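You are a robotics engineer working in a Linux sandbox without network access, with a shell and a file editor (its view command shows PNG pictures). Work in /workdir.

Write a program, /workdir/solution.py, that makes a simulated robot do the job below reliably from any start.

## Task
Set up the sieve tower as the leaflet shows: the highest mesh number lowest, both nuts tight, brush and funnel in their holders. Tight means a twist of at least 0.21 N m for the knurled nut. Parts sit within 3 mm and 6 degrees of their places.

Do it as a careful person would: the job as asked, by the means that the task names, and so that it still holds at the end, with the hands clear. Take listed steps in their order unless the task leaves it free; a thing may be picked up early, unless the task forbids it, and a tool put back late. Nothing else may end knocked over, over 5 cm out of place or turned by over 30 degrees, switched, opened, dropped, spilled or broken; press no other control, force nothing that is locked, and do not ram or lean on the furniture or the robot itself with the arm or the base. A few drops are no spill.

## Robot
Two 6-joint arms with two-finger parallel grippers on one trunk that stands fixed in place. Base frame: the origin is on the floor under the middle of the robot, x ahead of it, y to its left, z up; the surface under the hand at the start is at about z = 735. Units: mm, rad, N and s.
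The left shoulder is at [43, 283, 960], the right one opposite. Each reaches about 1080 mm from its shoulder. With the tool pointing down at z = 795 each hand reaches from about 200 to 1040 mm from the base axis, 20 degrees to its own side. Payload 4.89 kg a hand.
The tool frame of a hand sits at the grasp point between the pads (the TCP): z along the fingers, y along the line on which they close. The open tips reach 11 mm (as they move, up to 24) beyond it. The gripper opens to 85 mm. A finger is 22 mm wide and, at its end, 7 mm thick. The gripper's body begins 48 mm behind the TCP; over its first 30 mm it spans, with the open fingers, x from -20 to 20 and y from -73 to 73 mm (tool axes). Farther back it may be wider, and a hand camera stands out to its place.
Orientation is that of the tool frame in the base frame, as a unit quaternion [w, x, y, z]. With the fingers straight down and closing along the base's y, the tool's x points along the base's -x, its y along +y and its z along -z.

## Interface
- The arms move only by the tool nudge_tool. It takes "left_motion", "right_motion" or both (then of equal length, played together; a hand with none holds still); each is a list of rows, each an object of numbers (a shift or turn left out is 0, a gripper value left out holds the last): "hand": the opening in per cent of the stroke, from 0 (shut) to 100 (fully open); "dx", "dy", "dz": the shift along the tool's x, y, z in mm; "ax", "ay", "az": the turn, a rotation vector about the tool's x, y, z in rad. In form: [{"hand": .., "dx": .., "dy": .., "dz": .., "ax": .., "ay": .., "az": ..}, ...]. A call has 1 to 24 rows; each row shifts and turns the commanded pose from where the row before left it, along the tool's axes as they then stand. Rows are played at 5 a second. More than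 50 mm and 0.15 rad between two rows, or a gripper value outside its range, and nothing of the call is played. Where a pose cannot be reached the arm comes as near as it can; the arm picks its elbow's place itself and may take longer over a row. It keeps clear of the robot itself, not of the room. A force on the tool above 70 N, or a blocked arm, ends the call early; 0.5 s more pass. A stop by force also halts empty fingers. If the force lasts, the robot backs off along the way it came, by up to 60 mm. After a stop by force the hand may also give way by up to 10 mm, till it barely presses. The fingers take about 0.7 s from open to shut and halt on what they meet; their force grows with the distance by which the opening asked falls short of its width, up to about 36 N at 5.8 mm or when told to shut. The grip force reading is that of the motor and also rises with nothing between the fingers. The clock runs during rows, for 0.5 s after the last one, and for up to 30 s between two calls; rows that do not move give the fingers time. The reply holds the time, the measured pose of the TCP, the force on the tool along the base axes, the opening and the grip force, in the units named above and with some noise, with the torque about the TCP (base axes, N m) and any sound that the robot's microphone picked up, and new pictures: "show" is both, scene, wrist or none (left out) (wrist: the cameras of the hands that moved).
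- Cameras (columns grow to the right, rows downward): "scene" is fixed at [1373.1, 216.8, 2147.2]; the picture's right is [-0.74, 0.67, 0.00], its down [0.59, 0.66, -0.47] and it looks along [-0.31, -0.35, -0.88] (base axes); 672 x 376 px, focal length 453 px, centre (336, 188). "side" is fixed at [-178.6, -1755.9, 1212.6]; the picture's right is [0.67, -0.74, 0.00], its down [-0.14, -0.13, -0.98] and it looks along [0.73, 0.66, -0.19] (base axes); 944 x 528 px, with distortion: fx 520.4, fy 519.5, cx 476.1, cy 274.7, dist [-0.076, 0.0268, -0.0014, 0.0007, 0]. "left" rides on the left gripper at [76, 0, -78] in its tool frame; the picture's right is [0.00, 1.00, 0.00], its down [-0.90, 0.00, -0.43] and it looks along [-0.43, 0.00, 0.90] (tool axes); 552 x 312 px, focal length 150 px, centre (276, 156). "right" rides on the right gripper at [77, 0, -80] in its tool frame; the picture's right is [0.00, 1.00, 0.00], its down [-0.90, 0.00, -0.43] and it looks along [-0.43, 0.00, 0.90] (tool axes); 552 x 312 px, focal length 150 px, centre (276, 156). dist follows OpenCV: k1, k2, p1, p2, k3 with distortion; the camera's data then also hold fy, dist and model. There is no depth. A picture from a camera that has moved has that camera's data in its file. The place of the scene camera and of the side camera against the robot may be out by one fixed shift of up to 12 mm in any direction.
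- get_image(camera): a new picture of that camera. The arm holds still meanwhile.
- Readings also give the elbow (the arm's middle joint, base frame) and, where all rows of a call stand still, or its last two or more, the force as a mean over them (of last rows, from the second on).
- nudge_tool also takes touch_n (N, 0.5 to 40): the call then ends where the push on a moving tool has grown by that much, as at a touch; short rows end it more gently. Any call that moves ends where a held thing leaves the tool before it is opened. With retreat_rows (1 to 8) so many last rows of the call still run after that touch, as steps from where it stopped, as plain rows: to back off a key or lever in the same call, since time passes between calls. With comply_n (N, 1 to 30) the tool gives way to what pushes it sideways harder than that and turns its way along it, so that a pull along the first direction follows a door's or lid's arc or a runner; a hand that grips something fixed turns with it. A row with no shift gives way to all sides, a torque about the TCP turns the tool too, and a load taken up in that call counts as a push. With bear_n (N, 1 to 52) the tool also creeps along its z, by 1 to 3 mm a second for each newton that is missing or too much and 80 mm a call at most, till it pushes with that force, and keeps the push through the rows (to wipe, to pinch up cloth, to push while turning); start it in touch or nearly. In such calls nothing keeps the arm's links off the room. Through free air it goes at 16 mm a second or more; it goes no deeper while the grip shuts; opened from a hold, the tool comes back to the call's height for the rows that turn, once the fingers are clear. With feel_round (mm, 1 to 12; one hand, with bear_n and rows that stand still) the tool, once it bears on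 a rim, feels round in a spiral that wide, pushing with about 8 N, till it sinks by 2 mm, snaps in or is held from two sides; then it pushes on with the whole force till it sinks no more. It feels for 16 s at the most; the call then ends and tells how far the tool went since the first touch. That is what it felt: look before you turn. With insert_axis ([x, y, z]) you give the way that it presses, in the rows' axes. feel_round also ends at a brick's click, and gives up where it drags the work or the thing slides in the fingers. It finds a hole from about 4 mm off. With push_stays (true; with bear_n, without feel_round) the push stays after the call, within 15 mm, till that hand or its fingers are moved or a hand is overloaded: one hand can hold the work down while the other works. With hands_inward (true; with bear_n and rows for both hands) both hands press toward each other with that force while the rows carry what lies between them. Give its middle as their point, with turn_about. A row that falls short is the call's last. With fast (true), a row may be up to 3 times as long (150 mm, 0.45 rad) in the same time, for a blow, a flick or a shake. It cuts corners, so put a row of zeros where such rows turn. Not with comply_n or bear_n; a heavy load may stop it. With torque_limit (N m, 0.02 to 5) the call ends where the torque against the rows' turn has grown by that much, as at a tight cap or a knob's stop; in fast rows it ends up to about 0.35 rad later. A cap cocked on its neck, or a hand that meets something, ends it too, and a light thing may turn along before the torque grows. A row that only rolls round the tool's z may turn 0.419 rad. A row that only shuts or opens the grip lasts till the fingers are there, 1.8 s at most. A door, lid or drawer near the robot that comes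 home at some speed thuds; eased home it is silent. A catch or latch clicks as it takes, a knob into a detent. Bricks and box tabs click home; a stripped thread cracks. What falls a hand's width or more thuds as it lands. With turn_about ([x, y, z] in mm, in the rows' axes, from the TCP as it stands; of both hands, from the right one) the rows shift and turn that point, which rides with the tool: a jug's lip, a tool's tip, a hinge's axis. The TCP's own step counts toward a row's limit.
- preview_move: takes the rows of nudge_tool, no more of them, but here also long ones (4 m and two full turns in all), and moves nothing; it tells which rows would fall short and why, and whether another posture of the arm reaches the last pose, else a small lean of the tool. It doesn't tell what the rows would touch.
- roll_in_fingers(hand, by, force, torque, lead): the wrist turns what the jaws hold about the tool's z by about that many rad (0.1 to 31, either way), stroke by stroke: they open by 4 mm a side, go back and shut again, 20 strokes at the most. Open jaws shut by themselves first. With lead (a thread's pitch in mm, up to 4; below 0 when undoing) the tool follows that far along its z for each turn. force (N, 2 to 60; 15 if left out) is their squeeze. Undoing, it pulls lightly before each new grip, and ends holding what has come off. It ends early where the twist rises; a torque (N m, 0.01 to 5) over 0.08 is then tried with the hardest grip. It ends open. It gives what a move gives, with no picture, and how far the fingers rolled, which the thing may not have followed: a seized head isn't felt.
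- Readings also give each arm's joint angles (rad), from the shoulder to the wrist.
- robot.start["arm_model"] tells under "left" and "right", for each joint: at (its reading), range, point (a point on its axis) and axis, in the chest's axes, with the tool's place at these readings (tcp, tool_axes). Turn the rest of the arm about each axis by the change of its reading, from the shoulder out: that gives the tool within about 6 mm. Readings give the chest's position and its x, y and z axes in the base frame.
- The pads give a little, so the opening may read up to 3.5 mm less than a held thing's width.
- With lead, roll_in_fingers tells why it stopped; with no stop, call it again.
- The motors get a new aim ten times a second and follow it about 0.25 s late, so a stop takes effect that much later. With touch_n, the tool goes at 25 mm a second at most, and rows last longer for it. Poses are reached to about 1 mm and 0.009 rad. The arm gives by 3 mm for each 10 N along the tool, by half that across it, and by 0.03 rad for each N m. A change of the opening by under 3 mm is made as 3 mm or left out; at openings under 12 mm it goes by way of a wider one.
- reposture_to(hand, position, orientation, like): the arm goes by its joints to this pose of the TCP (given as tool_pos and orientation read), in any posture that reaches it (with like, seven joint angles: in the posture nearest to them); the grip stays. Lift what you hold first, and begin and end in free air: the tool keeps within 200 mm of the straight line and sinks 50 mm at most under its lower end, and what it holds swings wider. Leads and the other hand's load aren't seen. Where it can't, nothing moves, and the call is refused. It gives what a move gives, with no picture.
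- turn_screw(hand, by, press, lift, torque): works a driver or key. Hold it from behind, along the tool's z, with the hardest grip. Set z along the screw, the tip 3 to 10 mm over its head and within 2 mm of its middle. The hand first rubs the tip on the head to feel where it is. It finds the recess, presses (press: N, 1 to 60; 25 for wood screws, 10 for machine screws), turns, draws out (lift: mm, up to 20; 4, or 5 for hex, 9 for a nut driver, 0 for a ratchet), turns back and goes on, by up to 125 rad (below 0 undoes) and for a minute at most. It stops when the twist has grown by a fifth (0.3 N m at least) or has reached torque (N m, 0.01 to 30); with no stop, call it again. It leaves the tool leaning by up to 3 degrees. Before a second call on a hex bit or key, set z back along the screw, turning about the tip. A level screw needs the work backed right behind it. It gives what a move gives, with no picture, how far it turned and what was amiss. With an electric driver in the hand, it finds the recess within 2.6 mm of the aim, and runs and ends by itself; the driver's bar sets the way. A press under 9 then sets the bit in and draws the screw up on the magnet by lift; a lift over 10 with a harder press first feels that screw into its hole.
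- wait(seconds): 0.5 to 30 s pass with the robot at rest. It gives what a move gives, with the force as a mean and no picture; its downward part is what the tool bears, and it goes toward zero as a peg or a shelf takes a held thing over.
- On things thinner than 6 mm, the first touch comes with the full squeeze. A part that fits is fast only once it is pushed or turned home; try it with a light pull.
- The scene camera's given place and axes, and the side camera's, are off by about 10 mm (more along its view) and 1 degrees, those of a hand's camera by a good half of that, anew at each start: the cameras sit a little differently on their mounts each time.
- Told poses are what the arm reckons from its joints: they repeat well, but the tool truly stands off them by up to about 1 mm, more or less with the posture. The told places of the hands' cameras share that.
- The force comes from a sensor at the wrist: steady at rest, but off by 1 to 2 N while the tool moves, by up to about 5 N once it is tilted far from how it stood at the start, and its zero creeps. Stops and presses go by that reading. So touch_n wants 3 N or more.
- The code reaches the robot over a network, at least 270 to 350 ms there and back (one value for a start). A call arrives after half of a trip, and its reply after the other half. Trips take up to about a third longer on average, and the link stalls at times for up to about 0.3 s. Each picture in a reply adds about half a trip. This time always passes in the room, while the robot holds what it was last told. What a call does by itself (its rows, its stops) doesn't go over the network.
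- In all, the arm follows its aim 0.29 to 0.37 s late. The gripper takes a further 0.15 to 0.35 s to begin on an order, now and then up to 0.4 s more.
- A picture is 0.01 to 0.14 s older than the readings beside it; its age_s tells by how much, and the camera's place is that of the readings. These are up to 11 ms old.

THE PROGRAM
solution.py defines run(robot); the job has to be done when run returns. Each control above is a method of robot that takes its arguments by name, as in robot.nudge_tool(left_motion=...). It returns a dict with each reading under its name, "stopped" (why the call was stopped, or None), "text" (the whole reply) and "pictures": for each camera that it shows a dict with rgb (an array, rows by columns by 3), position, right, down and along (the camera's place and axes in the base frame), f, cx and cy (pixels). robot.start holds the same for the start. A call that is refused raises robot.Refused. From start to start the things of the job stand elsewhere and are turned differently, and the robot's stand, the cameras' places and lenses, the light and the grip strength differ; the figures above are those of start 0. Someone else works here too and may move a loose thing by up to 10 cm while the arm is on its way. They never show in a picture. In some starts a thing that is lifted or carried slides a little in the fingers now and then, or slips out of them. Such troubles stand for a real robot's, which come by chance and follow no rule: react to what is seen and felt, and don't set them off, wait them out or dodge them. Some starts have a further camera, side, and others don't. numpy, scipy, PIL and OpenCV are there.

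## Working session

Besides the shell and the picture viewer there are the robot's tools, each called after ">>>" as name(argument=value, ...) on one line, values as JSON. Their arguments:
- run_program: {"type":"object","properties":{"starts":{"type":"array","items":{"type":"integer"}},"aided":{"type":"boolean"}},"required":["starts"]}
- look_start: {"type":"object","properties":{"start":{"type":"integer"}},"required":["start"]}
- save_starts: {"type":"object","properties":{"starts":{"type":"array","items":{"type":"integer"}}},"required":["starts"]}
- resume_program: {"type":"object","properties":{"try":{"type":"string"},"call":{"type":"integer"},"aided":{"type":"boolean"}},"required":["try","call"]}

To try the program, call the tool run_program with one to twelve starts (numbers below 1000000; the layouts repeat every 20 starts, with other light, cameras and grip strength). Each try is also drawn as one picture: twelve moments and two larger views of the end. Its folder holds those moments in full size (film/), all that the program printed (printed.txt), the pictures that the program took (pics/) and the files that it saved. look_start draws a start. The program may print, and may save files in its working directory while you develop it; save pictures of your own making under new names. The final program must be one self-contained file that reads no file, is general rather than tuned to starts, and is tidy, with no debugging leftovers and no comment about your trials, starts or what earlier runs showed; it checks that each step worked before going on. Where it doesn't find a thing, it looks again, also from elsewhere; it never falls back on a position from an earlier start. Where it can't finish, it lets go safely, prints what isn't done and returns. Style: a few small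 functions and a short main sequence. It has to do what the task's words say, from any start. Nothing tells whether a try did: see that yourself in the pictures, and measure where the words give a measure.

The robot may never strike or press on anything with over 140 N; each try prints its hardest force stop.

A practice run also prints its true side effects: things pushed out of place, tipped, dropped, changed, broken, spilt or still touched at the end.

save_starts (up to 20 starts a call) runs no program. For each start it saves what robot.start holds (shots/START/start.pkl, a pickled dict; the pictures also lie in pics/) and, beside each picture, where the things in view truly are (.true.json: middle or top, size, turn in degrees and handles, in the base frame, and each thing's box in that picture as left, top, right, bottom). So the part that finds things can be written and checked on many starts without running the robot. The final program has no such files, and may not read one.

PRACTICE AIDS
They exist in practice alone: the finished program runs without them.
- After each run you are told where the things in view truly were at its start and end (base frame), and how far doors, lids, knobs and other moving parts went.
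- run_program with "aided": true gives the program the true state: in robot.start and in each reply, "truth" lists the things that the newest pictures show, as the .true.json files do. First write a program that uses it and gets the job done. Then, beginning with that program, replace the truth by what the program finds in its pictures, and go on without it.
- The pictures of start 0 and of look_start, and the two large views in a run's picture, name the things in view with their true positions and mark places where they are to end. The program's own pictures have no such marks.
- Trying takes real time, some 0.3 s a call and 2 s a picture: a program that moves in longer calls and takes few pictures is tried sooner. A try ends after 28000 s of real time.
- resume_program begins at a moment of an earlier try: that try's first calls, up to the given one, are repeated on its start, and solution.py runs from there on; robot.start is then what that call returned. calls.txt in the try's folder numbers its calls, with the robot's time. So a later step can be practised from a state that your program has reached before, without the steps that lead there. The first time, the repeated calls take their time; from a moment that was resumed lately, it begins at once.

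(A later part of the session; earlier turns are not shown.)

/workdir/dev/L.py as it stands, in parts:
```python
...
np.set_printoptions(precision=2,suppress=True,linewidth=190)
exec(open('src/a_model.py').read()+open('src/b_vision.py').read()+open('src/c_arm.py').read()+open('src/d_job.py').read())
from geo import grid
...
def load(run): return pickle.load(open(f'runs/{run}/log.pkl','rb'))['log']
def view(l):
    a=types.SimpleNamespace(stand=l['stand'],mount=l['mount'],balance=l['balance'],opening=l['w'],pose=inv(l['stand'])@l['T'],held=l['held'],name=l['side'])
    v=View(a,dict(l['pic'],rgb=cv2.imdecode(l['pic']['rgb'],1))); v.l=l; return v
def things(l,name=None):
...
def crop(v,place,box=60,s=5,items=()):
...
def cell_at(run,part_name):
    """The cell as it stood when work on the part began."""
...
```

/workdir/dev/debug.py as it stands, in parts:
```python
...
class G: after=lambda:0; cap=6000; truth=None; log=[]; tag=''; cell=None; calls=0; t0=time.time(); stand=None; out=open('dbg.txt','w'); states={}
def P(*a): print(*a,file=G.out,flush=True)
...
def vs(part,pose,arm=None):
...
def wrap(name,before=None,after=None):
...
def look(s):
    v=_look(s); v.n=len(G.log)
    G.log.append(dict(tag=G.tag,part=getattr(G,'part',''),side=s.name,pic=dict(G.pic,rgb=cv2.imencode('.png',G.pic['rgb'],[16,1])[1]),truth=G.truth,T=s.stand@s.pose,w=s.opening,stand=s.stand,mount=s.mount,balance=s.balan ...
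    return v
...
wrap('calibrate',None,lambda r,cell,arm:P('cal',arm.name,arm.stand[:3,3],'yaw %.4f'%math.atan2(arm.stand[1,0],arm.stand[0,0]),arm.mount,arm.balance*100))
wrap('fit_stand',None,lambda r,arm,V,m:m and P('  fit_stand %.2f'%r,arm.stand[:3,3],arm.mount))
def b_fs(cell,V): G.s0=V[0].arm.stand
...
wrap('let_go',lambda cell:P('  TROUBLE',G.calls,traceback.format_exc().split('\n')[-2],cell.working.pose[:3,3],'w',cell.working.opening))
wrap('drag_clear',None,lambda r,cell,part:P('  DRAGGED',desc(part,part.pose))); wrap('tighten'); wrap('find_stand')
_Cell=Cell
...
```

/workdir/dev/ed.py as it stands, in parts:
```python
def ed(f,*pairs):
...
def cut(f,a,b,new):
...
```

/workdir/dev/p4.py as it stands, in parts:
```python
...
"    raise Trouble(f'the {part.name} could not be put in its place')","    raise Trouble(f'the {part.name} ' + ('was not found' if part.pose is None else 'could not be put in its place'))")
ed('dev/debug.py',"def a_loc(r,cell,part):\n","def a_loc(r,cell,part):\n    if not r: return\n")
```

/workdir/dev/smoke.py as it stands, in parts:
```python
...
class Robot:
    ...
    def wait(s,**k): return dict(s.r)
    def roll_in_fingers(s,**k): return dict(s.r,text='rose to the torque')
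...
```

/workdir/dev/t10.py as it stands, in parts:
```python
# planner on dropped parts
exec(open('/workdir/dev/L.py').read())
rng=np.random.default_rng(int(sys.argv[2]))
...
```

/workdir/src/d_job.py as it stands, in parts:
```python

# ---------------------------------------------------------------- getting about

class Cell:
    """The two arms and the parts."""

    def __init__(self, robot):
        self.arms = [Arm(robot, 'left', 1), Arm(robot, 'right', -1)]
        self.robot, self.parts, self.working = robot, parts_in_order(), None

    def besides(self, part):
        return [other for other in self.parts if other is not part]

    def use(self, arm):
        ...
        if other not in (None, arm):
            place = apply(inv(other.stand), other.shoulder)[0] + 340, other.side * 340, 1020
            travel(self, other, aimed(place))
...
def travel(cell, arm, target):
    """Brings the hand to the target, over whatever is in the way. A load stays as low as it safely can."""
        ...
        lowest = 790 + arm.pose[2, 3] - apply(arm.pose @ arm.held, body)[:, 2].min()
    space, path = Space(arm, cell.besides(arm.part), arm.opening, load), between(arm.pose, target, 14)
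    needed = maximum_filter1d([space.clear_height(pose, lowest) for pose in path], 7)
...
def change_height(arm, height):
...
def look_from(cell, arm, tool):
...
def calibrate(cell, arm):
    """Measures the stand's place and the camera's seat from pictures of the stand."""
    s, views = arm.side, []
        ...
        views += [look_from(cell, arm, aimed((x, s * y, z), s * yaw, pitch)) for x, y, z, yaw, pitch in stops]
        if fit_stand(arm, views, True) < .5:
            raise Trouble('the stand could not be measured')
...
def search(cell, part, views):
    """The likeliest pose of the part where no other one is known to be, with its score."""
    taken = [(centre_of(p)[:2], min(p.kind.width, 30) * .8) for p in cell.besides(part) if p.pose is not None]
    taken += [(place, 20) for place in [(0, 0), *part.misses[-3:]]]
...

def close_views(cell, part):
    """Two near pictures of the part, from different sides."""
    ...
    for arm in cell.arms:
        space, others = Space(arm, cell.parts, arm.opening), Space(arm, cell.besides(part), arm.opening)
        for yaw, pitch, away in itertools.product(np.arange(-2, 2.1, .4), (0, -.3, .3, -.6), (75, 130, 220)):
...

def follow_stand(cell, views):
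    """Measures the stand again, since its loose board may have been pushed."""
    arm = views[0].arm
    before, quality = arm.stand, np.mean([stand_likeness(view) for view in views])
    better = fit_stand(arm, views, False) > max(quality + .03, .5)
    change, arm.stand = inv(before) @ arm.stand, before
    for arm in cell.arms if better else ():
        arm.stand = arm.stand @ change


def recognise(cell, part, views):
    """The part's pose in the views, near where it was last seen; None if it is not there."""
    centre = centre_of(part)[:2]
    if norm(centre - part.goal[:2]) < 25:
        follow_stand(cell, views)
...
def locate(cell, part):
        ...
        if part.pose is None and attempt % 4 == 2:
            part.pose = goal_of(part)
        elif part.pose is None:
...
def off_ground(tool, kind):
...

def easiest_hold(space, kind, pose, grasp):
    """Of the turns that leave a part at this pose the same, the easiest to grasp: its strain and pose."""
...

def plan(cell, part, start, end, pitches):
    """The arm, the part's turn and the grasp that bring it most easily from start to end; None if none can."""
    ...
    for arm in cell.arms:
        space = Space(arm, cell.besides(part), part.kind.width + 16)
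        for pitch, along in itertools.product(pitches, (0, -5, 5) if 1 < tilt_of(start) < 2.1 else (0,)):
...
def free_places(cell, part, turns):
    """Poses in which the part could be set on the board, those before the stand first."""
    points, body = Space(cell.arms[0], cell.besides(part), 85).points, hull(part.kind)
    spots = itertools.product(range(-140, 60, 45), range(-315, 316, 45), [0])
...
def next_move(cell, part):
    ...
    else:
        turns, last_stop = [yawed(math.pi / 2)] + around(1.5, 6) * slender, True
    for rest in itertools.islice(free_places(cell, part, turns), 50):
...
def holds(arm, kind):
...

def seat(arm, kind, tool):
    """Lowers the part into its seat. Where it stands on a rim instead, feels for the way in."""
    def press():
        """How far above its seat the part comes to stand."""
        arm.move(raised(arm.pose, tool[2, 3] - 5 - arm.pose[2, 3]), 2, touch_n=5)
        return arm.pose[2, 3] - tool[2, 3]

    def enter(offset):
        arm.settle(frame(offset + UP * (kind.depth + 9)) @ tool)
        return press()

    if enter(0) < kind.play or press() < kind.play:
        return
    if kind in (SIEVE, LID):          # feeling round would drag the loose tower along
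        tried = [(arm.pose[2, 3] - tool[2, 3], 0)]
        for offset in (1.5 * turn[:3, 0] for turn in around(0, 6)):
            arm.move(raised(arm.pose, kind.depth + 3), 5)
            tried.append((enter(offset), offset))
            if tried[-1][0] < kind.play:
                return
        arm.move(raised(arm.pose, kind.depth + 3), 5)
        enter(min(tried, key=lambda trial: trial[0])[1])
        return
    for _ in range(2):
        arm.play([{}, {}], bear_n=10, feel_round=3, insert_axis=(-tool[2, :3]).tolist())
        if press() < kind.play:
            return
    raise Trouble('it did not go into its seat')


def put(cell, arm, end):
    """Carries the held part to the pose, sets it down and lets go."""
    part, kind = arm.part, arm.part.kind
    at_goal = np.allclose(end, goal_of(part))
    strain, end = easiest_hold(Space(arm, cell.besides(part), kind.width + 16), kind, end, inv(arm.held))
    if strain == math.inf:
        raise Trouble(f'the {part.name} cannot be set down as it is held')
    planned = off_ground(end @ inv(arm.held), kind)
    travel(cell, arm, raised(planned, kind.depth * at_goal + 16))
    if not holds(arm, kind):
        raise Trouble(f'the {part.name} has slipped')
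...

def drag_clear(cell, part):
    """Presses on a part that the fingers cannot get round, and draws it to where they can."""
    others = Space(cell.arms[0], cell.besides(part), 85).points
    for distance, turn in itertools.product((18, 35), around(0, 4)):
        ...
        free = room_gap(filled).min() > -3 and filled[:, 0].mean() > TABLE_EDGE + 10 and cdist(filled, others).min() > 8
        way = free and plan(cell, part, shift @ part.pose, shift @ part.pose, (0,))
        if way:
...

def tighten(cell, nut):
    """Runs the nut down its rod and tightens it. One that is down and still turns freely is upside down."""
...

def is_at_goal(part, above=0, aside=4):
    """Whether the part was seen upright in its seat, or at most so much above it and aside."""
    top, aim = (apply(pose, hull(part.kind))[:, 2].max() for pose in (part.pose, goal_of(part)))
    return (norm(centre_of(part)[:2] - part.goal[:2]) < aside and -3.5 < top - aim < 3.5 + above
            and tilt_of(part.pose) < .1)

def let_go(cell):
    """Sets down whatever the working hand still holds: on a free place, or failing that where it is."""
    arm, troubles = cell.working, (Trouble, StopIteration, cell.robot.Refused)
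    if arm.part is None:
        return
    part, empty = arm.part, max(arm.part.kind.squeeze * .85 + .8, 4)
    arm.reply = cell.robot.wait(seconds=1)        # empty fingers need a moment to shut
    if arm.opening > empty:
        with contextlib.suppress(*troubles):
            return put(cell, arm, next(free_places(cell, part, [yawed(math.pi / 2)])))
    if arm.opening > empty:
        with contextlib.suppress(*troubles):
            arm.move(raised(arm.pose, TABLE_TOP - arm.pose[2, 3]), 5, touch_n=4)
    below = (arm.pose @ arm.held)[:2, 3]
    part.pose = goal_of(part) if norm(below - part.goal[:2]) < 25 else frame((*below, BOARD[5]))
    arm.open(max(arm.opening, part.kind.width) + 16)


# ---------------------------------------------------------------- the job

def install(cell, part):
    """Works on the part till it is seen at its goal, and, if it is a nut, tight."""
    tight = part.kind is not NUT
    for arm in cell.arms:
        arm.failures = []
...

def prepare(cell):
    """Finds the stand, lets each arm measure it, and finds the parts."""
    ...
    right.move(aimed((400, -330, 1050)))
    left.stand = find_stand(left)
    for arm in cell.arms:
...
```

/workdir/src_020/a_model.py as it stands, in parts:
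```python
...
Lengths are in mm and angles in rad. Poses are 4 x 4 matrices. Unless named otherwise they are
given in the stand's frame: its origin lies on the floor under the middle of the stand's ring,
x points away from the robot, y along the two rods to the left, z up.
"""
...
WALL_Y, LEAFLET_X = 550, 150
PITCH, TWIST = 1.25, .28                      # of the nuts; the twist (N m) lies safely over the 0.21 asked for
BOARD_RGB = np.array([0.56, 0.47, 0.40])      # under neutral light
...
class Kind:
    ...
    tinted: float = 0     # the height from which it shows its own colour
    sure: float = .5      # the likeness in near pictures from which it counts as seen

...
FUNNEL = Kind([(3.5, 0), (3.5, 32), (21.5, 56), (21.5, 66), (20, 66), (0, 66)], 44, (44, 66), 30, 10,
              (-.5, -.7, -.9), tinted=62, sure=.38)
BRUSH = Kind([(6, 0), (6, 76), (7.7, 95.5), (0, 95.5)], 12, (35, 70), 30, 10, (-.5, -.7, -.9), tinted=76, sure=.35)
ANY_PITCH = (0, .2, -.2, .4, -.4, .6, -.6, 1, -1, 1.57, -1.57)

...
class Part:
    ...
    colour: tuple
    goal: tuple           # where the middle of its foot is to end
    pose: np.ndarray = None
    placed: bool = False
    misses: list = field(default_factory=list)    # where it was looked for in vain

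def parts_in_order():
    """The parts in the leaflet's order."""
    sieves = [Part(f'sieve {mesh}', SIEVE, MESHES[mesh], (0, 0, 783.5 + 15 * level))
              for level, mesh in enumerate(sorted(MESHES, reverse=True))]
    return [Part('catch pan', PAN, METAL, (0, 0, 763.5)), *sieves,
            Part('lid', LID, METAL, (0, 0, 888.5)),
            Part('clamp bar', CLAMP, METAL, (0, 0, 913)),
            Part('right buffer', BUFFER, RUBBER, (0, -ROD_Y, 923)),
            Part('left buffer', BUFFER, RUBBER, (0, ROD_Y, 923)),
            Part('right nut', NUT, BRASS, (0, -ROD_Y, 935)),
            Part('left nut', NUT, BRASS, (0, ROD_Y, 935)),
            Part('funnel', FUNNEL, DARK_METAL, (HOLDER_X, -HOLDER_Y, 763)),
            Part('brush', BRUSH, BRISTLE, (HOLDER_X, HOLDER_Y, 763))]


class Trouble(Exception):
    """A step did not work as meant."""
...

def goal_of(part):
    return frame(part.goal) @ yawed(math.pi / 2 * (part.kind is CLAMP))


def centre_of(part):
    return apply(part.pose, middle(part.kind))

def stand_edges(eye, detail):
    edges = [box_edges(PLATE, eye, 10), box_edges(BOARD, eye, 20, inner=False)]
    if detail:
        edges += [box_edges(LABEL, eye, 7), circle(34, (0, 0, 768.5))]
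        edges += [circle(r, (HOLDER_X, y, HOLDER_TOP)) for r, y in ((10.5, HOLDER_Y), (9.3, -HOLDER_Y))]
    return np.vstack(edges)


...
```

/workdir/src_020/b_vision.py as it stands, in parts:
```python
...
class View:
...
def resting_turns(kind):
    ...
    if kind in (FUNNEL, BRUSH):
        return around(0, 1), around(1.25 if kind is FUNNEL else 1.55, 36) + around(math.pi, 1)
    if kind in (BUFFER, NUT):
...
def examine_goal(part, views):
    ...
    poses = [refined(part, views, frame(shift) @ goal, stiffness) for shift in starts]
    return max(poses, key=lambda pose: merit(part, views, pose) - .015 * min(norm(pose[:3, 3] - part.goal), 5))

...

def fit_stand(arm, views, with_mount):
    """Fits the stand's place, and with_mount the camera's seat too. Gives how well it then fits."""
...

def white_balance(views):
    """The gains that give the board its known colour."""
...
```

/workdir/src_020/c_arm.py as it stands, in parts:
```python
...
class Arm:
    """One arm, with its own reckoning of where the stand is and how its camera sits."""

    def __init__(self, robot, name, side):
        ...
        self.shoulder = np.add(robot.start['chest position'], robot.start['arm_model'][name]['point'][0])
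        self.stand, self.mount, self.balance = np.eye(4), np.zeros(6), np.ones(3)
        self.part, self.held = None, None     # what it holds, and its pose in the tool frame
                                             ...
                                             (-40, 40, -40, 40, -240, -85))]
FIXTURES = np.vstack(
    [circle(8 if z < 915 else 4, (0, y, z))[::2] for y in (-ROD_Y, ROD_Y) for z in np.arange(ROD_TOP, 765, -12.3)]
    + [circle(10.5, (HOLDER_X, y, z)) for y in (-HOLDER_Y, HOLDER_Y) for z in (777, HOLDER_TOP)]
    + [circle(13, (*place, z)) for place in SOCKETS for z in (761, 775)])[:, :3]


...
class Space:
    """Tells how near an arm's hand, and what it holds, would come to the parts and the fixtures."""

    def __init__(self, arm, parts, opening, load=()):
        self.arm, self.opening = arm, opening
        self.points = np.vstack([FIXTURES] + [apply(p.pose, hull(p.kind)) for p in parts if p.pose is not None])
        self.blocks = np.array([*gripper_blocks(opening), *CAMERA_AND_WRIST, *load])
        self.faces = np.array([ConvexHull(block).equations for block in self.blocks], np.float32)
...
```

```bash
cd /workdir
sed -i 's/arm\.stand/arm.board/g; s/self\.stand/self.board/g; s/other\.stand/other.board/g; s/left\.stand/left.board/g' src/*.py
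sed -i 's/goal_of(part)/part.goal/g' src/b_vision.py src/d_job.py
python3 - <<'E'
exec(open('/workdir/dev/ed.py').read())
ed('a_model.py',
"""given in the stand's frame: its origin lies on the floor under the middle of the stand's ring,
x points away from the robot, y along the two rods to the left, z up.""",
"""given in the board's frame: its origin lies on the floor under the middle of the stand's ring, as
the stand is first found; x points away from the robot, y along the two rods to the left, z up.""",
"PITCH, TWIST = 1.25, .28 ","PITCH, TWIST = 1.25, .35 ",
"    goal: tuple           # where the middle of its foot is to end\n    pose: np.ndarray = None\n",
"    goal: np.ndarray      # the pose in which it is to end\n    pose: np.ndarray = None   # of the middle of its foot, as last known\n",
"""def goal_of(part):
    return frame(part.goal) @ yawed(math.pi / 2 * (part.kind is CLAMP))


""","",
"""def stand_edges(eye, detail):
    edges = [box_edges(PLATE, eye, 10), box_edges(BOARD, eye, 20, inner=False)]
    if detail:
        edges += [box_edges(LABEL, eye, 7), circle(34, (0, 0, 768.5))]
        edges += [circle(r, (HOLDER_X, y, HOLDER_TOP)) for r, y in ((10.5, HOLDER_Y), (9.3, -HOLDER_Y))]
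    return np.vstack(edges)
""",
"""def stand_edges(eye, detail=True, board=False):
    edges = [box_edges(PLATE, eye, 10)] + [box_edges(BOARD, eye, 20, inner=False)] * board
    if detail:
        edges += [box_edges(LABEL, eye, 7), circle(34, (0, 0, 768.5))]
        edges += [circle(r, (HOLDER_X, y, HOLDER_TOP)) for r, y in ((10.5, HOLDER_Y), (9.3, -HOLDER_Y))]
    return np.vstack(edges)
""")
cut('a_model.py','def parts_in_order','class Trouble','''def parts_in_order():
    """The parts in the leaflet's order."""
    sieves = [Part(f'sieve {mesh}', SIEVE, MESHES[mesh], frame((0, 0, 783.5 + 15 * level)))
              for level, mesh in enumerate(sorted(MESHES, reverse=True))]
    return [Part('catch pan', PAN, METAL, frame((0, 0, 763.5))), *sieves,
            Part('lid', LID, METAL, frame((0, 0, 888.5))),
            Part('clamp bar', CLAMP, METAL, frame((0, 0, 913)) @ yawed(math.pi / 2)),
            Part('right buffer', BUFFER, RUBBER, frame((0, -ROD_Y, 923))),
            Part('left buffer', BUFFER, RUBBER, frame((0, ROD_Y, 923))),
            Part('right nut', NUT, BRASS, frame((0, -ROD_Y, 935))),
            Part('left nut', NUT, BRASS, frame((0, ROD_Y, 935))),
            Part('funnel', FUNNEL, DARK_METAL, frame((HOLDER_X, -HOLDER_Y, 763))),
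            Part('brush', BRUSH, BRISTLE, frame((HOLDER_X, HOLDER_Y, 763)))]


''')
ed('b_vision.py',"min(norm(pose[:3, 3] - part.goal), 5))","min(norm((pose - goal)[:3, 3]), 5))",
"around(1.25 if kind is FUNNEL else 1.55, 36) + around(math.pi, 1)","around(kind.lying, 36) + around(math.pi, 1)")
cut('b_vision.py','def fit_stand','def white_balance','''def shifted(values):
    """A fit's three shifts and its turn about the upright, as a pose."""
    return frame(values[:3], (0, 0, values[3] / 200))


def fit_camera(arm, views):
    """Fits the board's place and the camera's seat on the hand. Gives how well they then fit."""
    def to_camera(view, values):
        return inv(view.told @ mount_frame(values[4:])) @ board @ shifted(values)

    board, mount, stiffness, fits = arm.board, arm.mount, np.array([0, 0, 10, 0] + [.02] * 6), []
    for dx, dy in itertools.product((0, -9, 9), repeat=2):
        values = np.r_[dx, dy, 0, 0, mount]
        for detail, reaches in ((False, (9, 8, 7, 6, 5, 4, 3)), (True, (3, 2, 2, 1.5, 1.5))):
            values = fit_edges(views, lambda eye: stand_edges(eye, detail, True), to_camera, values, stiffness, reaches)
        arm.board, arm.mount = board @ shifted(values), values[4:]
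        fits.append((stand_likeness(views, np.eye(4)), arm.board, arm.mount))
    quality, arm.board, arm.mount = max(fits, key=lambda fit: fit[0])
    return quality


def fit_stand(views, stand):
    """The stand's pose on the board that fits the views best, sought round the given one."""
    fits = [fit_edges(views, stand_edges, lambda view, values: inv(view.pose) @ stand @ shifted(values),
                      np.array([dx, dy, 0, turn]), np.array([0, 0, 1e6, 0]), (6, 5, 4, 3, 2, 2, 1.5, 1.5, 1.5))
            for dx, dy, turn in itertools.product((0., -9, 9), repeat=3) if dx * dy == 0]
    return max((stand @ shifted(values) for values in fits), key=lambda pose: stand_likeness(views, pose))


def stand_likeness(views, stand):
    scores = []
    for view in views:
        edges = np.vstack([box_edges(box, (inv(stand) @ view.pose)[:3, 3], 6) for box in (PLATE, LABEL)])
        along, seen = edge_scores(view, stand, edges)[:, 0]
        scores.append(along / max(seen, .3))
    return np.mean(scores)


''')
ed('a_model.py',"    sure: float = .5 ","    lying: float = 1.57   # its tilt when it lies on its side\n    sure: float = .5 ",
"tinted=62, sure=.38)","tinted=62, lying=1.25, sure=.38)",
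"(35, 70), 30, 10, (-.5, -.7, -.9), tinted=76, sure=.35)","(35, 70), 30, 10,\n             (-.5, -.7, -.9), tinted=76, lying=1.55, sure=.35)")
ed('c_arm.py',"reckoning of where the stand is","reckoning of where the board is",
"""FIXTURES = np.vstack(
""","""STAND_POINTS = np.vstack(
""",
"""for z in (777, HOLDER_TOP)]
    + [circle(13, (*place, z)) for place in SOCKETS for z in (761, 775)])[:, :3]
""","""for z in (777, HOLDER_TOP)])[:, :3]
SOCKET_POINTS = np.vstack([circle(13, (*place, z)) for place in SOCKETS for z in (761, 775)])[:, :3]
""",
"would come to the parts and the fixtures.","would come to the room and the obstacles' points.",
"""    def __init__(self, arm, parts, opening, load=()):
        self.arm, self.opening = arm, opening
        self.points = np.vstack([FIXTURES] + [apply(p.pose, hull(p.kind)) for p in parts if p.pose is not None])
""","""    def __init__(self, arm, points, opening, load=()):
        self.arm, self.points = arm, points
""")
ed('d_job.py','"""The two arms and the parts."""','"""The two arms, the stand and the parts."""',
"""        self.robot, self.parts, self.working = robot, parts_in_order(), None

    def besides(self, part):
        return [other for other in self.parts if other is not part]
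""","""        self.robot, self.stand, self.parts, self.working = robot, np.eye(4), parts_in_order(), None

    def besides(self, part):
        return [other for other in self.parts if other is not part and other.pose is not None]

    def obstacles(self, but=None):
        \"\"\"Points on everything that a hand has to keep clear of.\"\"\"
        return np.vstack([SOCKET_POINTS, apply(self.stand, STAND_POINTS)]
                         + [apply(part.pose, hull(part.kind)) for part in self.besides(but)])
""",
"Space(arm, cell.besides(arm.part), arm.opening, load)","Space(arm, cell.obstacles(arm.part), arm.opening, load)",
"Measures the stand's place and the camera's seat","Measures the board's place and the camera's seat",
"if fit_stand(arm, views, True) < .5:","if fit_camera(arm, views) < .5:",
"for p in cell.besides(part) if p.pose is not None]","for p in cell.besides(part)]",
"Space(arm, cell.parts, arm.opening), Space(arm, cell.besides(part), arm.opening)","Space(arm, cell.obstacles(), arm.opening), Space(arm, cell.obstacles(part), arm.opening)",
"if norm(centre - part.goal[:2]) < 25:","if norm(centre - part.goal[:2, 3]) < 25:",
"        space = Space(arm, cell.besides(part), part.kind.width + 16)","        space = Space(arm, cell.obstacles(part), part.kind.width + 16)",
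"points, body = Space(cell.arms[0], cell.besides(part), 85).points, hull(part.kind)","points, body = cell.obstacles(), hull(part.kind)",
"around(1.5, 6) * slender","around(kind.lying, 6) * slender",
"others = Space(cell.arms[0], cell.besides(part), 85).points","others = cell.obstacles(part)",
"shift @ part.pose, shift @ part.pose, (0,))","shift @ part.pose, shift @ part.pose, (0, 1.57, -1.57))",
"norm(centre_of(part)[:2] - part.goal[:2]) < aside","norm(centre_of(part)[:2] - part.goal[:2, 3]) < aside",
"                put(cell, arm, end)\n","                put(cell, arm, [end])\n",
"""            install(cell, part)
    except""","""            install(cell, part)
            if part.kind is NUT:
                check_buffer(cell, part)
    except""")
cut('d_job.py','def follow_stand','def recognise','''def follow_stand(cell, views):
    """Measures the stand again, since it may have been pushed over the board."""
    stand = fit_stand(views, cell.stand)
    if stand_likeness(views, stand) > max(stand_likeness(views, cell.stand) + .03, .5):
        for part in cell.parts:
            part.goal = stand @ inv(cell.stand) @ part.goal
            part.pose = part.goal if part.placed else part.pose
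        cell.stand = stand


''')
cut('d_job.py','def easiest_hold','def plan','''def easiest_hold(space, kind, pose, grasp, spare=0):
    """Of the turns that leave a part at this pose the same, the easiest to grasp: its strain and pose."""
    flips = [np.eye(4)] + [flipped(kind)] * kind.two_way
    level = math.atan2(pose[2, 1], pose[2, 0]) if norm(pose[2, :2]) > .05 and kind is not CLAMP else 0
    options, centre = [], apply(pose, middle(kind))
    for flip, angle in itertools.product(flips, np.arange(0, 6.2, math.pi / (1 if kind is CLAMP else 12))):
        turned = pose @ yawed(level + angle) @ flip
        tool = off_ground(turned @ grasp, kind)
        rise = (tool - turned @ grasp)[2, 3]
        deep_enough = rise < (11 if kind is BRUSH else 7) + spare
        options.append((space.strain(tool) + space.cover(tool, centre) + 2 * rise if deep_enough else math.inf, turned))
    return min(options, key=lambda o: o[0])


''')
cut('d_job.py','def seat','def drag_clear','''def seat(arm, kind, tool):
    """Lowers the part into its seat. Where it stands on a rim instead, seeks the way in."""
    def press():
        """How far above its seat the part comes to stand."""
        arm.move(raised(arm.pose, tool[2, 3] - 5 - arm.pose[2, 3]), 2, touch_n=5)
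        return arm.pose[2, 3] - tool[2, 3]

    def enter(offset):
        change_height(arm, tool[2, 3] + kind.depth + 7)
        arm.settle(frame(offset + UP * (kind.depth + 7)) @ tool)
        return press()

    if enter(0) < kind.play or press() < kind.play:
        return
    if kind not in (CLAMP, FUNNEL, BRUSH):
        tried = [(arm.pose[2, 3] - tool[2, 3], 0)]
        for offset in (1.4 * turn[:3, 0] for turn in around(0, 6)):
            tried.append((enter(offset), offset))
            if tried[-1][0] < kind.play:
                return
        enter(min(tried, key=lambda trial: trial[0])[1])
    if kind in (SIEVE, LID):          # feeling round would drag the loose tower along
        return
    for _ in range(2):
        arm.play([{}, {}], bear_n=10, feel_round=3, insert_axis=(-tool[2, :3]).tolist())
        if press() < kind.play:
            return
    raise Trouble('it did not go into its seat')


def put(cell, arm, ends):
    """Carries the held part to the first of the poses that the hand can give it, sets it down and lets go."""
    part, kind = arm.part, arm.part.kind
    space = Space(arm, cell.obstacles(part), kind.width + 16)
    options = (easiest_hold(space, kind, end, inv(arm.held), 3) for end in ends)
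    end = next((end for strain, end in options if strain < math.inf), None)
    if end is None:
        raise Trouble(f'the {part.name} cannot be set down as it is held')
    at_goal = norm(apply(end - part.goal, middle(kind))) < 1
    planned = off_ground(end @ inv(arm.held), kind)
    travel(cell, arm, raised(planned, kind.depth * at_goal + 16))
    if not holds(arm, kind):
        raise Trouble(f'the {part.name} has slipped')
    if at_goal:
        tool = end @ inv(measure_hold(arm))
        seat(arm, kind, raised(tool, max(0, (planned - tool)[2, 3])))     # the finger tips go no deeper than planned
    else:
        arm.move(raised(arm.pose, -24), 2, touch_n=4)
    part.pose = end
    arm.open(kind.width + 16)


''')
cut('d_job.py','def tighten','def is_at_goal','''def reach_round(cell, nut):
    """Brings a hand's open fingers round the nut on its rod. Gives the arm and its grasp."""
    pose = raised(nut.goal, (nut.pose - nut.goal)[2, 3])
    way = plan(cell, nut, pose, pose, NUT.pitches)
    if not way:
        raise Trouble(f'the {nut.name} is out of reach')
    arm, pose, grasp = way
    arm.open(NUT.width + 14)
    travel(cell, arm, pose @ grasp)
    arm.settle(pose @ grasp)
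    return arm, grasp


def tighten(cell, nut):
    """Runs the nut down its rod and tightens it. One that is down and still turns freely is upside down."""
    (arm, _), down = reach_round(cell, nut), is_at_goal(nut)
    for _ in range(2 if down else 4):
        arm.reply = arm.robot.roll_in_fingers(hand=arm.name, by=25, force=15, torque=TWIST, lead=PITCH)
        if 'rose to the torque' in arm.reply['text']:
            arm.open(NUT.width + 14)
            return
    if down:
        nut.pose = nut.pose @ flipped(NUT)
    raise Trouble(f'the {nut.name} did not come tight')


def take_off(cell, nut):
    """Unscrews the nut and sets it on the board."""
    arm, grasp = reach_round(cell, nut)
    for _ in range(6):
        arm.reply = arm.robot.roll_in_fingers(hand=arm.name, by=-25, force=40, torque=1, lead=-PITCH)
        if holds(arm, NUT):
            arm.part, arm.held = nut, inv(grasp)
            return let_go(cell)
    raise Trouble(f'the {nut.name} did not come off')


''')
cut('d_job.py','def let_go','# -------','''def let_go(cell):
    """Sets down whatever the working hand still holds: on a free place, or failing that where it is."""
    arm, troubles = cell.working, (Trouble, cell.robot.Refused)
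    if arm.part is None:
        return
    part, empty = arm.part, max(arm.part.kind.squeeze * .85 + .8, 4)
    arm.reply = cell.robot.wait(seconds=1)        # empty fingers need a moment to shut
    turns = [yawed(math.pi / 2), *around(.7, 4), *around(part.kind.lying, 4)]
    if arm.opening > empty:
        with contextlib.suppress(*troubles):
            return put(cell, arm, free_places(cell, part, turns))
    if arm.opening > empty:
        with contextlib.suppress(*troubles):
            arm.move(raised(arm.pose, TABLE_TOP - arm.pose[2, 3]), 5, touch_n=4)
    below = (arm.pose @ arm.held)[:2, 3]
    part.pose = part.goal if norm(below - part.goal[:2, 3]) < 25 else frame((*below, BOARD[5]))
    arm.open(max(arm.opening, part.kind.width) + 16)


''')
ed('d_job.py','def prepare(cell):','''def is_under_nut(cell, buffer):
    """Whether the buffer's black side is seen from the front, to both sides of the rod."""
    view = look_from(cell, cell.working, aimed(centre_of(buffer), 0, -.6) @ frame(-75 * UP))
    side = np.array(list(itertools.product([-8], (-8, -6, 6, 8), (-3, 0, 2))))
    return view.under(view.mask(RUBBER), centre_of(buffer) + side, STILL)[0, :, 0].mean() > .4


def check_buffer(cell, nut):
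    """Makes sure that the buffer is still under the tightened nut. If it is not, puts both on again."""
    buffer = cell.parts[cell.parts.index(nut) - 2]
    if not is_under_nut(cell, buffer):
        buffer.placed = nut.placed = False
        take_off(cell, nut)
        install(cell, buffer)
        install(cell, nut)


def prepare(cell):''')
E
grep -n "goal_of\|FIXTURES\|goal\[:2\]" src/*.py; awk 'length>120{print FILENAME": "FNR}' src/*.py
```

```text
(no output)
```

```bash
cd /workdir; sed -i 's/kind.depth + 7/kind.depth + 9/g' src/d_job.py
python3 - <<'E'
import re
exec(open('/workdir/dev/ed.py').read())
for f in ('debug.py','exp3.py','L.py'):
    p='/workdir/dev/'+f; s=open(p).read()
    s=re.sub(r'\b(arm|a|s)\.stand\b',r'\1.board',s); s=re.sub(r'goal_of\((\w+)\)',r'\1.goal',s)
    open(p,'w').write(s)
ed('/workdir/dev/L.py',"SimpleNamespace(stand=","SimpleNamespace(board=")
ed('/workdir/dev/debug.py',"wrap('fit_stand',None,lambda r,arm,V,m:m and P('  fit_stand %.2f'%r","wrap('fit_camera',None,lambda r,arm,V:P('  fit_camera %.2f'%r",
"G.s0=V[0].arm.board","G.s0=cell.stand",
"np.allclose(G.s0,V[0].arm.board) or P('  STAND moved',change_between(G.s0,V[0].arm.board)*[1,1,1,200,200,200]))","np.allclose(G.s0,cell.stand) or P('  STAND moved',change_between(np.eye(4),cell.stand)*[1,1,1,57,57,57]))",
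"wrap('tighten');","wrap('tighten'); wrap('take_off',lambda c,n:P('  TAKE OFF')); wrap('is_under_nut',None,lambda r,c,b:P('  under nut',len(G.log)-1,r,vs(b,b.goal)));",
"held=s.held,","held=s.held,plate=G.cell.stand,")
E
export OMP_NUM_THREADS=1; cat > /tmp/a.py <<'E'
exec(open('/workdir/dev/L.py').read())
import glob
for run,pairs in (('020_start47',((106,107),(112,113),(116,117),(118,119))),('020_start58',None),('020_start40',None),('020_start57',None)):
    L=load(run); out=[]
    if not pairs: pairs=[(i,i+1) for i in range(27,len(L)-1) if L[i]['tag']=='close_views'==L[i+1]['tag'] and L[i-1]['tag']=='measure_hold']
    for ids in pairs:
        V=[view(L[i]) for i in ids]; b=next(l['stand'] for l in L[30:] if l['side']==L[ids[0]]['side'])
        for v in V: v.arm.board=b
        t=time.time(); s=fit_stand(V,np.eye(4)); bar=things(L[ids[0]],'clamp bar')
        print(run,ids,L[ids[0]]['part'],'q %.2f -> %.2f'%(stand_likeness(V,np.eye(4)),stand_likeness(V,s)),(change_between(np.eye(4),s)*[1,1,1,57.3,57.3,57.3])[[0,1,5]],'%.1fs'%(time.time()-t),[(apply(inv(b),np.array(t['centre'])).round(1)[:2],t['yaw']) for t in bar if t['centre'][2]>900])
E
python3 /tmp/a.py
```

```text
020_start47 (106, 107) left buffer q 0.71 -> 0.71 [-0.07 -0.    0.02] 1.6s [(array([-0.1,  0.8]), 90.0)]
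020_start47 (112, 113) right nut q 0.39 -> 0.77 [ 5.56 -5.06 -3.37] 1.4s [(array([ 5.5, -4.9]), 87.0)]
020_start47 (116, 117) right nut q 0.38 -> 0.71 [ 4.58 -7.65 -4.  ] 1.2s [(array([ 4.5, -6.8]), 86.0)]
020_start47 (118, 119) right nut q 0.36 -> 0.73 [ 4.71 -7.17 -3.61] 1.6s [(array([ 4.5, -6.8]), 86.0)]
020_start58 (31, 32) catch pan q 0.73 -> 0.74 [-0.47 -0.2   0.  ] 0.7s []
020_start58 (37, 38) sieve 325 q 0.76 -> 0.76 [-0.34 -0.05  0.1 ] 0.7s []
020_start58 (43, 44) sieve 200 q 0.78 -> 0.78 [-0.2   0.04 -0.06] 0.7s []
020_start58 (49, 50) sieve 150 q 0.76 -> 0.76 [-0.2  -0.01 -0.04] 0.7s []
020_start58 (55, 56) sieve 100 q 0.73 -> 0.73 [-0.14 -0.18 -0.11] 0.7s []
020_start58 (61, 62) sieve 80 q 0.68 -> 0.68 [-0.1  -0.06 -0.11] 0.6s []
020_start58 (65, 66) sieve 80 q 0.68 -> 0.68 [ 0.05 -0.11 -0.09] 0.7s []
020_start58 (71, 72) sieve 60 q 0.69 -> 0.69 [-0.07  0.16  0.08] 1.2s []
020_start58 (77, 78) sieve 40 q 0.69 -> 0.69 [-0.15  0.12  0.18] 1.4s []
020_start58 (86, 87) lid q 0.69 -> 0.69 [-0.05  0.07  0.12] 0.7s []
020_start58 (92, 93) clamp bar q 0.70 -> 0.70 [-0.01 -0.15 -0.1 ] 0.8s [(array([0.3, 1. ]), 90.0)]
020_start58 (98, 99) right buffer q 0.64 -> 0.65 [ 0.68 -0.64 -0.6 ] 1.0s [(array([ 1.3, -0. ]), 89.0)]
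020_start58 (104, 105) left buffer q 0.73 -> 0.76 [ 0.35  0.18 -0.98] 0.8s [(array([1.3, 0.7]), 88.0)]
020_start58 (110, 111) right nut q 0.67 -> 0.70 [ 0.27 -0.24 -1.05] 0.9s [(array([1.3, 1. ]), 88.0)]
020_start58 (118, 119) left nut q 0.73 -> 0.76 [ 0.47  0.04 -1.13] 1.4s [(array([1.3, 0.7]), 88.0)]
020_start58 (126, 127) funnel q 0.69 -> 0.71 [ 0.08 -0.32 -1.05] 1.5s [(array([1.3, 1. ]), 88.0)]
020_start40 (31, 32) catch pan q 0.74 -> 0.75 [-0.4   0.02  0.08] 1.5s []
020_start40 (37, 38) sieve 325 q 0.79 -> 0.78 [-0.19 -0.1  -0.06] 0.7s []
020_start40 (43, 44) sieve 200 q 0.78 -> 0.78 [-0.27  0.04 -0.06] 0.7s []
020_start40 (49, 50) sieve 150 q 0.76 -> 0.77 [-0.31  0.03 -0.11] 0.7s []
020_start40 (65, 66) sieve 100 q 0.73 -> 0.73 [-0.2   0.24 -0.09] 0.7s []
020_start40 (71, 72) sieve 80 q 0.69 -> 0.69 [ 0.08 -0.06 -0.17] 0.7s []
020_start40 (77, 78) sieve 60 q 0.70 -> 0.70 [-0.11 -0.2   0.05] 0.7s []
020_start40 (83, 84) sieve 40 q 0.70 -> 0.70 [-0.02 -0.03  0.14] 1.0s []
020_start40 (89, 90) lid q 0.69 -> 0.70 [-0.22 -0.13  0.11] 0.6s []
020_start40 (95, 96) clamp bar q 0.65 -> 0.65 [ 0.08 -0.9  -0.19] 0.6s [(array([-0.1,  0.6]), 90.0)]
020_start40 (101, 102) right buffer q 0.68 -> 0.69 [-0.07  0.06  0.01] 0.7s [(array([-0.1,  0.6]), 90.0)]
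020_start40 (107, 108) left buffer q 0.70 -> 0.69 [ 0.15 -0.08 -0.01] 0.7s [(array([0.4, 0.5]), 90.0)]
020_start40 (113, 114) right nut q 0.75 -> 0.75 [-0.36 -0.04  0.14] 0.7s [(array([0.9, 0.6]), 90.0)]
020_start40 (121, 122) left nut q 0.72 -> 0.73 [0.32 0.43 0.18] 0.7s [(array([1.4, 0.5]), 90.0)]
020_start40 (129, 130) funnel q 0.71 -> 0.71 [0.03 0.41 0.1 ] 0.7s [(array([0.9, 0.6]), 90.0)]
020_start40 (135, 136) brush q 0.76 -> 0.76 [0.03 0.05 0.11] 0.7s [(array([1.4, 0.5]), 90.0)]
020_start57 (31, 32) catch pan q 0.72 -> 0.72 [-0.47  0.27 -0.01] 1.3s []
020_start57 (37, 38) sieve 325 q 0.74 -> 0.73 [-0.23 -0.11 -0.07] 0.8s []
020_start57 (43, 44) sieve 200 q 0.77 -> 0.77 [ 0.04  0.21 -0.02] 0.7s []
020_start57 (49, 50) sieve 150 q 0.74 -> 0.74 [ 0.14  0.03 -0.09] 1.0s []
020_start57 (55, 56) sieve 100 q 0.72 -> 0.72 [ 0.17 -0.23 -0.2 ] 1.5s []
020_start57 (61, 62) sieve 80 q 0.67 -> 0.67 [ 0.14 -0.07 -0.21] 1.1s []
020_start57 (67, 68) sieve 60 q 0.65 -> 0.66 [0.05 0.04 0.09] 1.6s []
020_start57 (73, 74) sieve 40 q 0.66 -> 0.66 [-0.17 -0.07  0.06] 1.4s []
020_start57 (79, 80) lid q 0.70 -> 0.70 [ 0.09 -0.1   0.04] 1.5s []
020_start57 (88, 89) clamp bar q 0.65 -> 0.65 [ 0.23 -0.02 -0.02] 0.7s [(array([-0.8,  0.5]), 90.0)]
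020_start57 (94, 95) right buffer q 0.68 -> 0.68 [-0.14  0.18  0.13] 0.6s [(array([-0.8,  0.5]), 90.0)]
020_start57 (103, 104) left buffer q 0.69 -> 0.69 [ 0.08 -0.23 -0.07] 0.7s [(array([-0.4, -0.3]), 90.0)]
020_start57 (109, 110) right nut q 0.70 -> 0.70 [-0.    0.07 -0.01] 0.6s [(array([-0.8,  0.5]), 90.0)]
020_start57 (120, 121) left nut q 0.63 -> 0.64 [ 0.39  0.04 -0.02] 0.7s [(array([-0.4, -0.3]), 90.0)]
020_start57 (128, 129) funnel q 0.69 -> 0.70 [0.19 0.39 0.12] 0.7s [(array([-0.8,  0.5]), 90.0)]
020_start57 (137, 138) brush q 0.71 -> 0.72 [ 0.32 -0.06  0.13] 0.7s [(array([-0.4, -0.3]), 90.0)]
```

```bash
cd /workdir; sed -i 's/stand_likeness(views, cell.stand) + .03/stand_likeness(views, cell.stand) + .02/' src/d_job.py; export OMP_NUM_THREADS=1; cat > /tmp/a.py <<'E'
exec(open('/workdir/dev/L.py').read())
L=load('020_start48'); ids=range(124,134); ims=[]
for i in ids:
    v=view(L[i]); c=np.array([115,-200,754.]); u=v.pixels(apply(inv(v.pose),c))
    if 0<u[0]<552 and 0<u[1]<312: ims.append(crop(v,c,60,5)); print(i,u)
print(things(L[125],'funnel'))
cv2.imwrite('v/a.png',np.hstack(ims[:5])[...,::-1])
E
python3 /tmp/a.py
```

```text
124 [241.08 179.83]
125 [257.69  92.92]
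126 [251.64 242.42]
127 [249.17 190.2 ]
128 [316.39 188.82]
129 [313.8  242.28]
130 [153.73 247.03]
131 [142.03 191.7 ]
132 [ 71.77 190.94]
133 [ 88.97 247.67]
[{'name': 'powder funnel', 'centre': [741.0, -52.0, 754.0], 'size': [44.0, 42.0, 66.0], 'yaw': 93.0, 'tilt': 85, 'foot_top_z': [730.0, 778.0]}]
```

View /workdir/v/a.png

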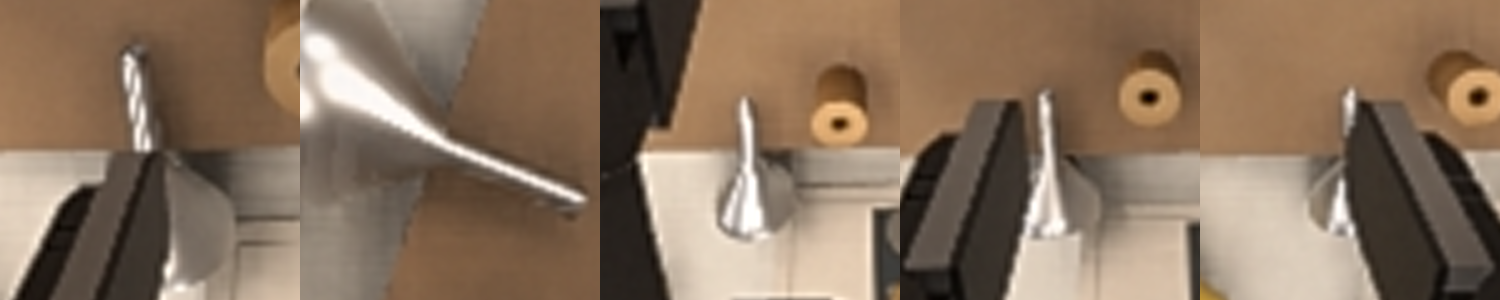

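```bash
cd /workdir; export OMP_NUM_THREADS=1; cat > dev/t10.py <<'E'
# planner on dropped parts
exec(open('/workdir/dev/L.py').read())
rng=np.random.default_rng(int(sys.argv[2]))
def drag_ok(cell,part):
    class Stop(Exception): pass
    def stop(*a): raise Stop
    for a in cell.arms: a.open=stop
    try: drag_clear(cell,part)
    except Stop: return True
    except Trouble: return False
for name,turn in {'b':[('brush',1.55)],'n':[('left nut',math.pi/2),('left buffer',math.pi/2),('left nut',0)],'f':[('funnel',1.25),('funnel',math.pi)],'l':[('lid',math.pi),('lid',2.4),('sieve 40',math.pi),('sieve 40',math.pi/2),('catch pan',math.pi)]}[sys.argv[1]]:
  for k in range(int(sys.argv[3])):
    cell,part=cell_at('018_start%d'%rng.choice([21,23,27,31,33]),name)
    while True:
        side=1 if 'sieve' in name or 'pan' in name else -1
        spot=np.array([rng.uniform(-240,140),side*rng.uniform(0,370),0])
        if sys.argv[1]=='n' and k%2: spot[:2]=rng.uniform(-100,70),rng.uniform(-125,125)
        pose=frame(spot)@yawed(rng.uniform(0,6.28))@pitched(turn)@frame(-middle(part.kind)); f=apply(pose,hull(part.kind))
        if np.ptp(ground(f))>0: continue
        pose=raised(pose,ground(f)[0]-f[:,2].min()); f=apply(pose,hull(part.kind))
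        if cdist(f,cell.obstacles(part)).min()>3 and norm(spot)>40 and f[:,0].max()<150: break
    part.pose=pose; txt=f'{name} {spot[:2].round()} axis {pose[:3,2].round(1)}'; t=time.time()
    for j in range(4):
        m=next_move(cell,part)
        if not m: txt+=' NONE drag %s'%drag_ok(cell,part); break
        end,(arm,pose,grasp)=m; sp=Space(arm,cell.obstacles(part),part.kind.width+16); s2,e=easiest_hold(sp,part.kind,end,grasp); A=np.degrees(angles_of(pose@grasp)); B=np.degrees(angles_of(e@grasp))
        txt+=f" {arm.name[0]}({norm(A[:2]):.0f},{A[2]:.0f} r{(off_ground(pose@grasp,part.kind)-pose@grasp)[2,3]:.0f})>({norm(B[:2]):.0f},{B[2]:.0f} r{(off_ground(e@grasp,part.kind)-e@grasp)[2,3]:.0f}) t{math.degrees(tilt_of(end)):.0f}"; part.pose=end
        if np.allclose(end,part.goal): txt+=' GOAL'; break
        if .5<tilt_of(end)<.9: part.pose=frame((*centre_of(part)[:2],747))
    print(txt,'%.0fs'%(time.time()-t),flush=True)
E
(timeout 500 python3 dev/t10.py b 1 16 > /tmp/b.txt 2>&1 &  timeout 500 python3 dev/t10.py n 1 16 > /tmp/n.txt 2>&1; wait); cat /tmp/b.txt /tmp/n.txt | sed 's/  */ /g'
```

```text
brush [-122. -157.] axis [ 0.5 -0.9 0. ] r(60,-62 r9)>(29,0 r0) t0 GOAL 3s
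brush [ -85. -203.] axis [1. 0.2 0. ] r(60,10 r9)>(29,0 r0) t0 GOAL 2s
brush [-125. -168.] axis [0.7 0.7 0. ] r(1,48 r4)>(1,60 r4) t89 r(37,60 r9)>(52,0 r0) t0 GOAL 5s
brush [-87. -75.] axis [-0.1 1. 0. ] NONE drag False 30s
brush [-133. -180.] axis [ 1. -0.1 0. ] r(60,-7 r9)>(29,0 r0) t0 GOAL 1s
brush [-135. -59.] axis [ 1. -0.2 0. ] r(1,-11 r4)>(1,60 r4) t89 l(37,60 r9)>(52,0 r0) t0 GOAL 3s
brush [ -7. -339.] axis [1. 0.2 0. ] NONE drag True 33s
brush [ -39. -170.] axis [0.9 0.4 0. ] r(1,22 r4)>(1,60 r4) t89 r(37,60 r9)>(52,0 r0) t0 GOAL 4s
brush [ 84. -219.] axis [-0.1 1. 0. ] r(37,94 r9)>(52,0 r0) t0 GOAL 0s
brush [ 20. -291.] axis [0.4 0.9 0. ] r(32,69 r8)>(57,-0 r0) t0 l(29,-0 r0)>(29,0 r0) t0 GOAL 3s
brush [-136. -3.] axis [-0.6 -0.8 0. ] l(1,52 r4)>(1,-60 r4) t89 r(60,120 r9)>(29,0 r0) t0 GOAL 3s
brush [ 34. -309.] axis [-0.2 1. 0. ] NONE drag True 36s
brush [ 3. -298.] axis [ 1. -0.2 0. ] NONE drag True 34s
brush [ -79. -218.] axis [1. 0.2 0. ] r(37,9 r9)>(52,0 r0) t0 GOAL 2s
brush [-120. -256.] axis [0.4 0.9 0. ] r(32,64 r8)>(57,-0 r0) t0 l(29,-0 r0)>(29,0 r0) t0 GOAL 5s
brush [-89. -2.] axis [-0.1 1. 0. ] NONE drag True 34s
left nut [-122. -157.] axis [ 0.5 -0.9 0. ] r(33,-62 r2)>(17,-0 r0) t40 l(0,-120 r0)>(0,0 r0) t0 GOAL 3s
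left nut [-95. 63.] axis [-1. -0.2 0. ] l(33,14 r2)>(20,-35 r0) t40 l(0,-120 r0)>(0,0 r0) t0 GOAL 4s
left nut [ 60. -112.] axis [-1. 0.3 0. ] NONE drag False 33s
left nut [ 67. 115.] axis [-0.2 -1. 0. ] l(0,81 r0)>(50,-90 r5) t40 l(0,0 r0)>(0,0 r0) t0 GOAL 3s
left nut [-135. -59.] axis [ 1. -0.2 0. ] NONE drag True 37s
left nut [ 28. -88.] axis [ 0.4 -0.9 0. ] r(56,-65 r2)>(6,-0 r0) t40 l(0,-120 r0)>(0,0 r0) t0 GOAL 1s
left nut [-167. -30.] axis [ 0.6 -0.8 0. ] r(33,-52 r2)>(17,-0 r0) t40 l(0,0 r0)>(0,0 r0) t0 GOAL 2s
left nut [-20. -56.] axis [1. 0. 0.] NONE drag False 31s
left nut [-158. -237.] axis [ 0.3 -0.9 0. ] r(33,-70 r2)>(17,-0 r0) t40 l(0,0 r0)>(0,0 r0) t0 GOAL 2s
left nut [-70. -26.] axis [1. 0. 0.] NONE drag True 32s
left nut [ -95. -268.] axis [-0.6 -0.8 0. ] r(33,55 r2)>(17,-90 r0) t40 l(0,0 r0)>(0,0 r0) t0 GOAL 2s
left nut [ 69. -64.] axis [-0. 1. 0.] NONE drag True 26s
left nut [-142. -282.] axis [-0.3 -0.9 0. ] r(33,-109 r2)>(17,-0 r0) t40 l(0,0 r0)>(0,0 r0) t0 GOAL 1s
left nut [-28. 41.] axis [-1. 0.3 0. ] NONE drag False 32s
left nut [ 79. -269.] axis [-0.7 0.8 0. ] r(33,-49 r2)>(17,-90 r0) t40 l(0,0 r0)>(0,0 r0) t0 GOAL 2s
left nut [ -2. 118.] axis [ 0.2 -1. 0. ] NONE drag True 31s
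left buffer [ 49. -221.] axis [ 0.9 -0.5 0. ] r(33,-30 r5)>(17,-0 r0) t40 l(0,0 r0)>(0,90 r0) t0 GOAL 3s
left buffer [ 33. -51.] axis [ 0.1 -1. 0. ] NONE drag False 64s
left buffer [-183. -357.] axis [-0.8 0.6 0. ] r(56,-35 r5)>(6,-0 r0) t40 l(0,0 r0)>(0,90 r0) t0 GOAL 4s
left buffer [-11. -48.] axis [-0.8 0.6 0. ] NONE drag False 68s
left buffer [-164. -366.] axis [ 0. -1. 0.] r(56,-87 r5)>(6,-0 r0) t40 l(0,0 r0)>(0,90 r0) t0 GOAL 3s
left buffer [-35. -30.] axis [-1. -0. 0.] NONE drag False 75s
left buffer [ -52. -359.] axis [-0.2 1. 0. ] r(33,-77 r5)>(17,-0 r0) t40 l(0,0 r0)>(0,90 r0) t0 GOAL 3s
left buffer [ -77. -114.] axis [0.5 0.9 0. ] r(56,-117 r5)>(6,-0 r0) t40 l(0,0 r0)>(0,90 r0) t0 GOAL 2s
left buffer [ -36. -167.] axis [ 1. -0.3 0. ] r(33,-16 r5)>(17,-90 r0) t40 l(0,0 r0)>(0,90 r0) t0 GOAL 6s
```

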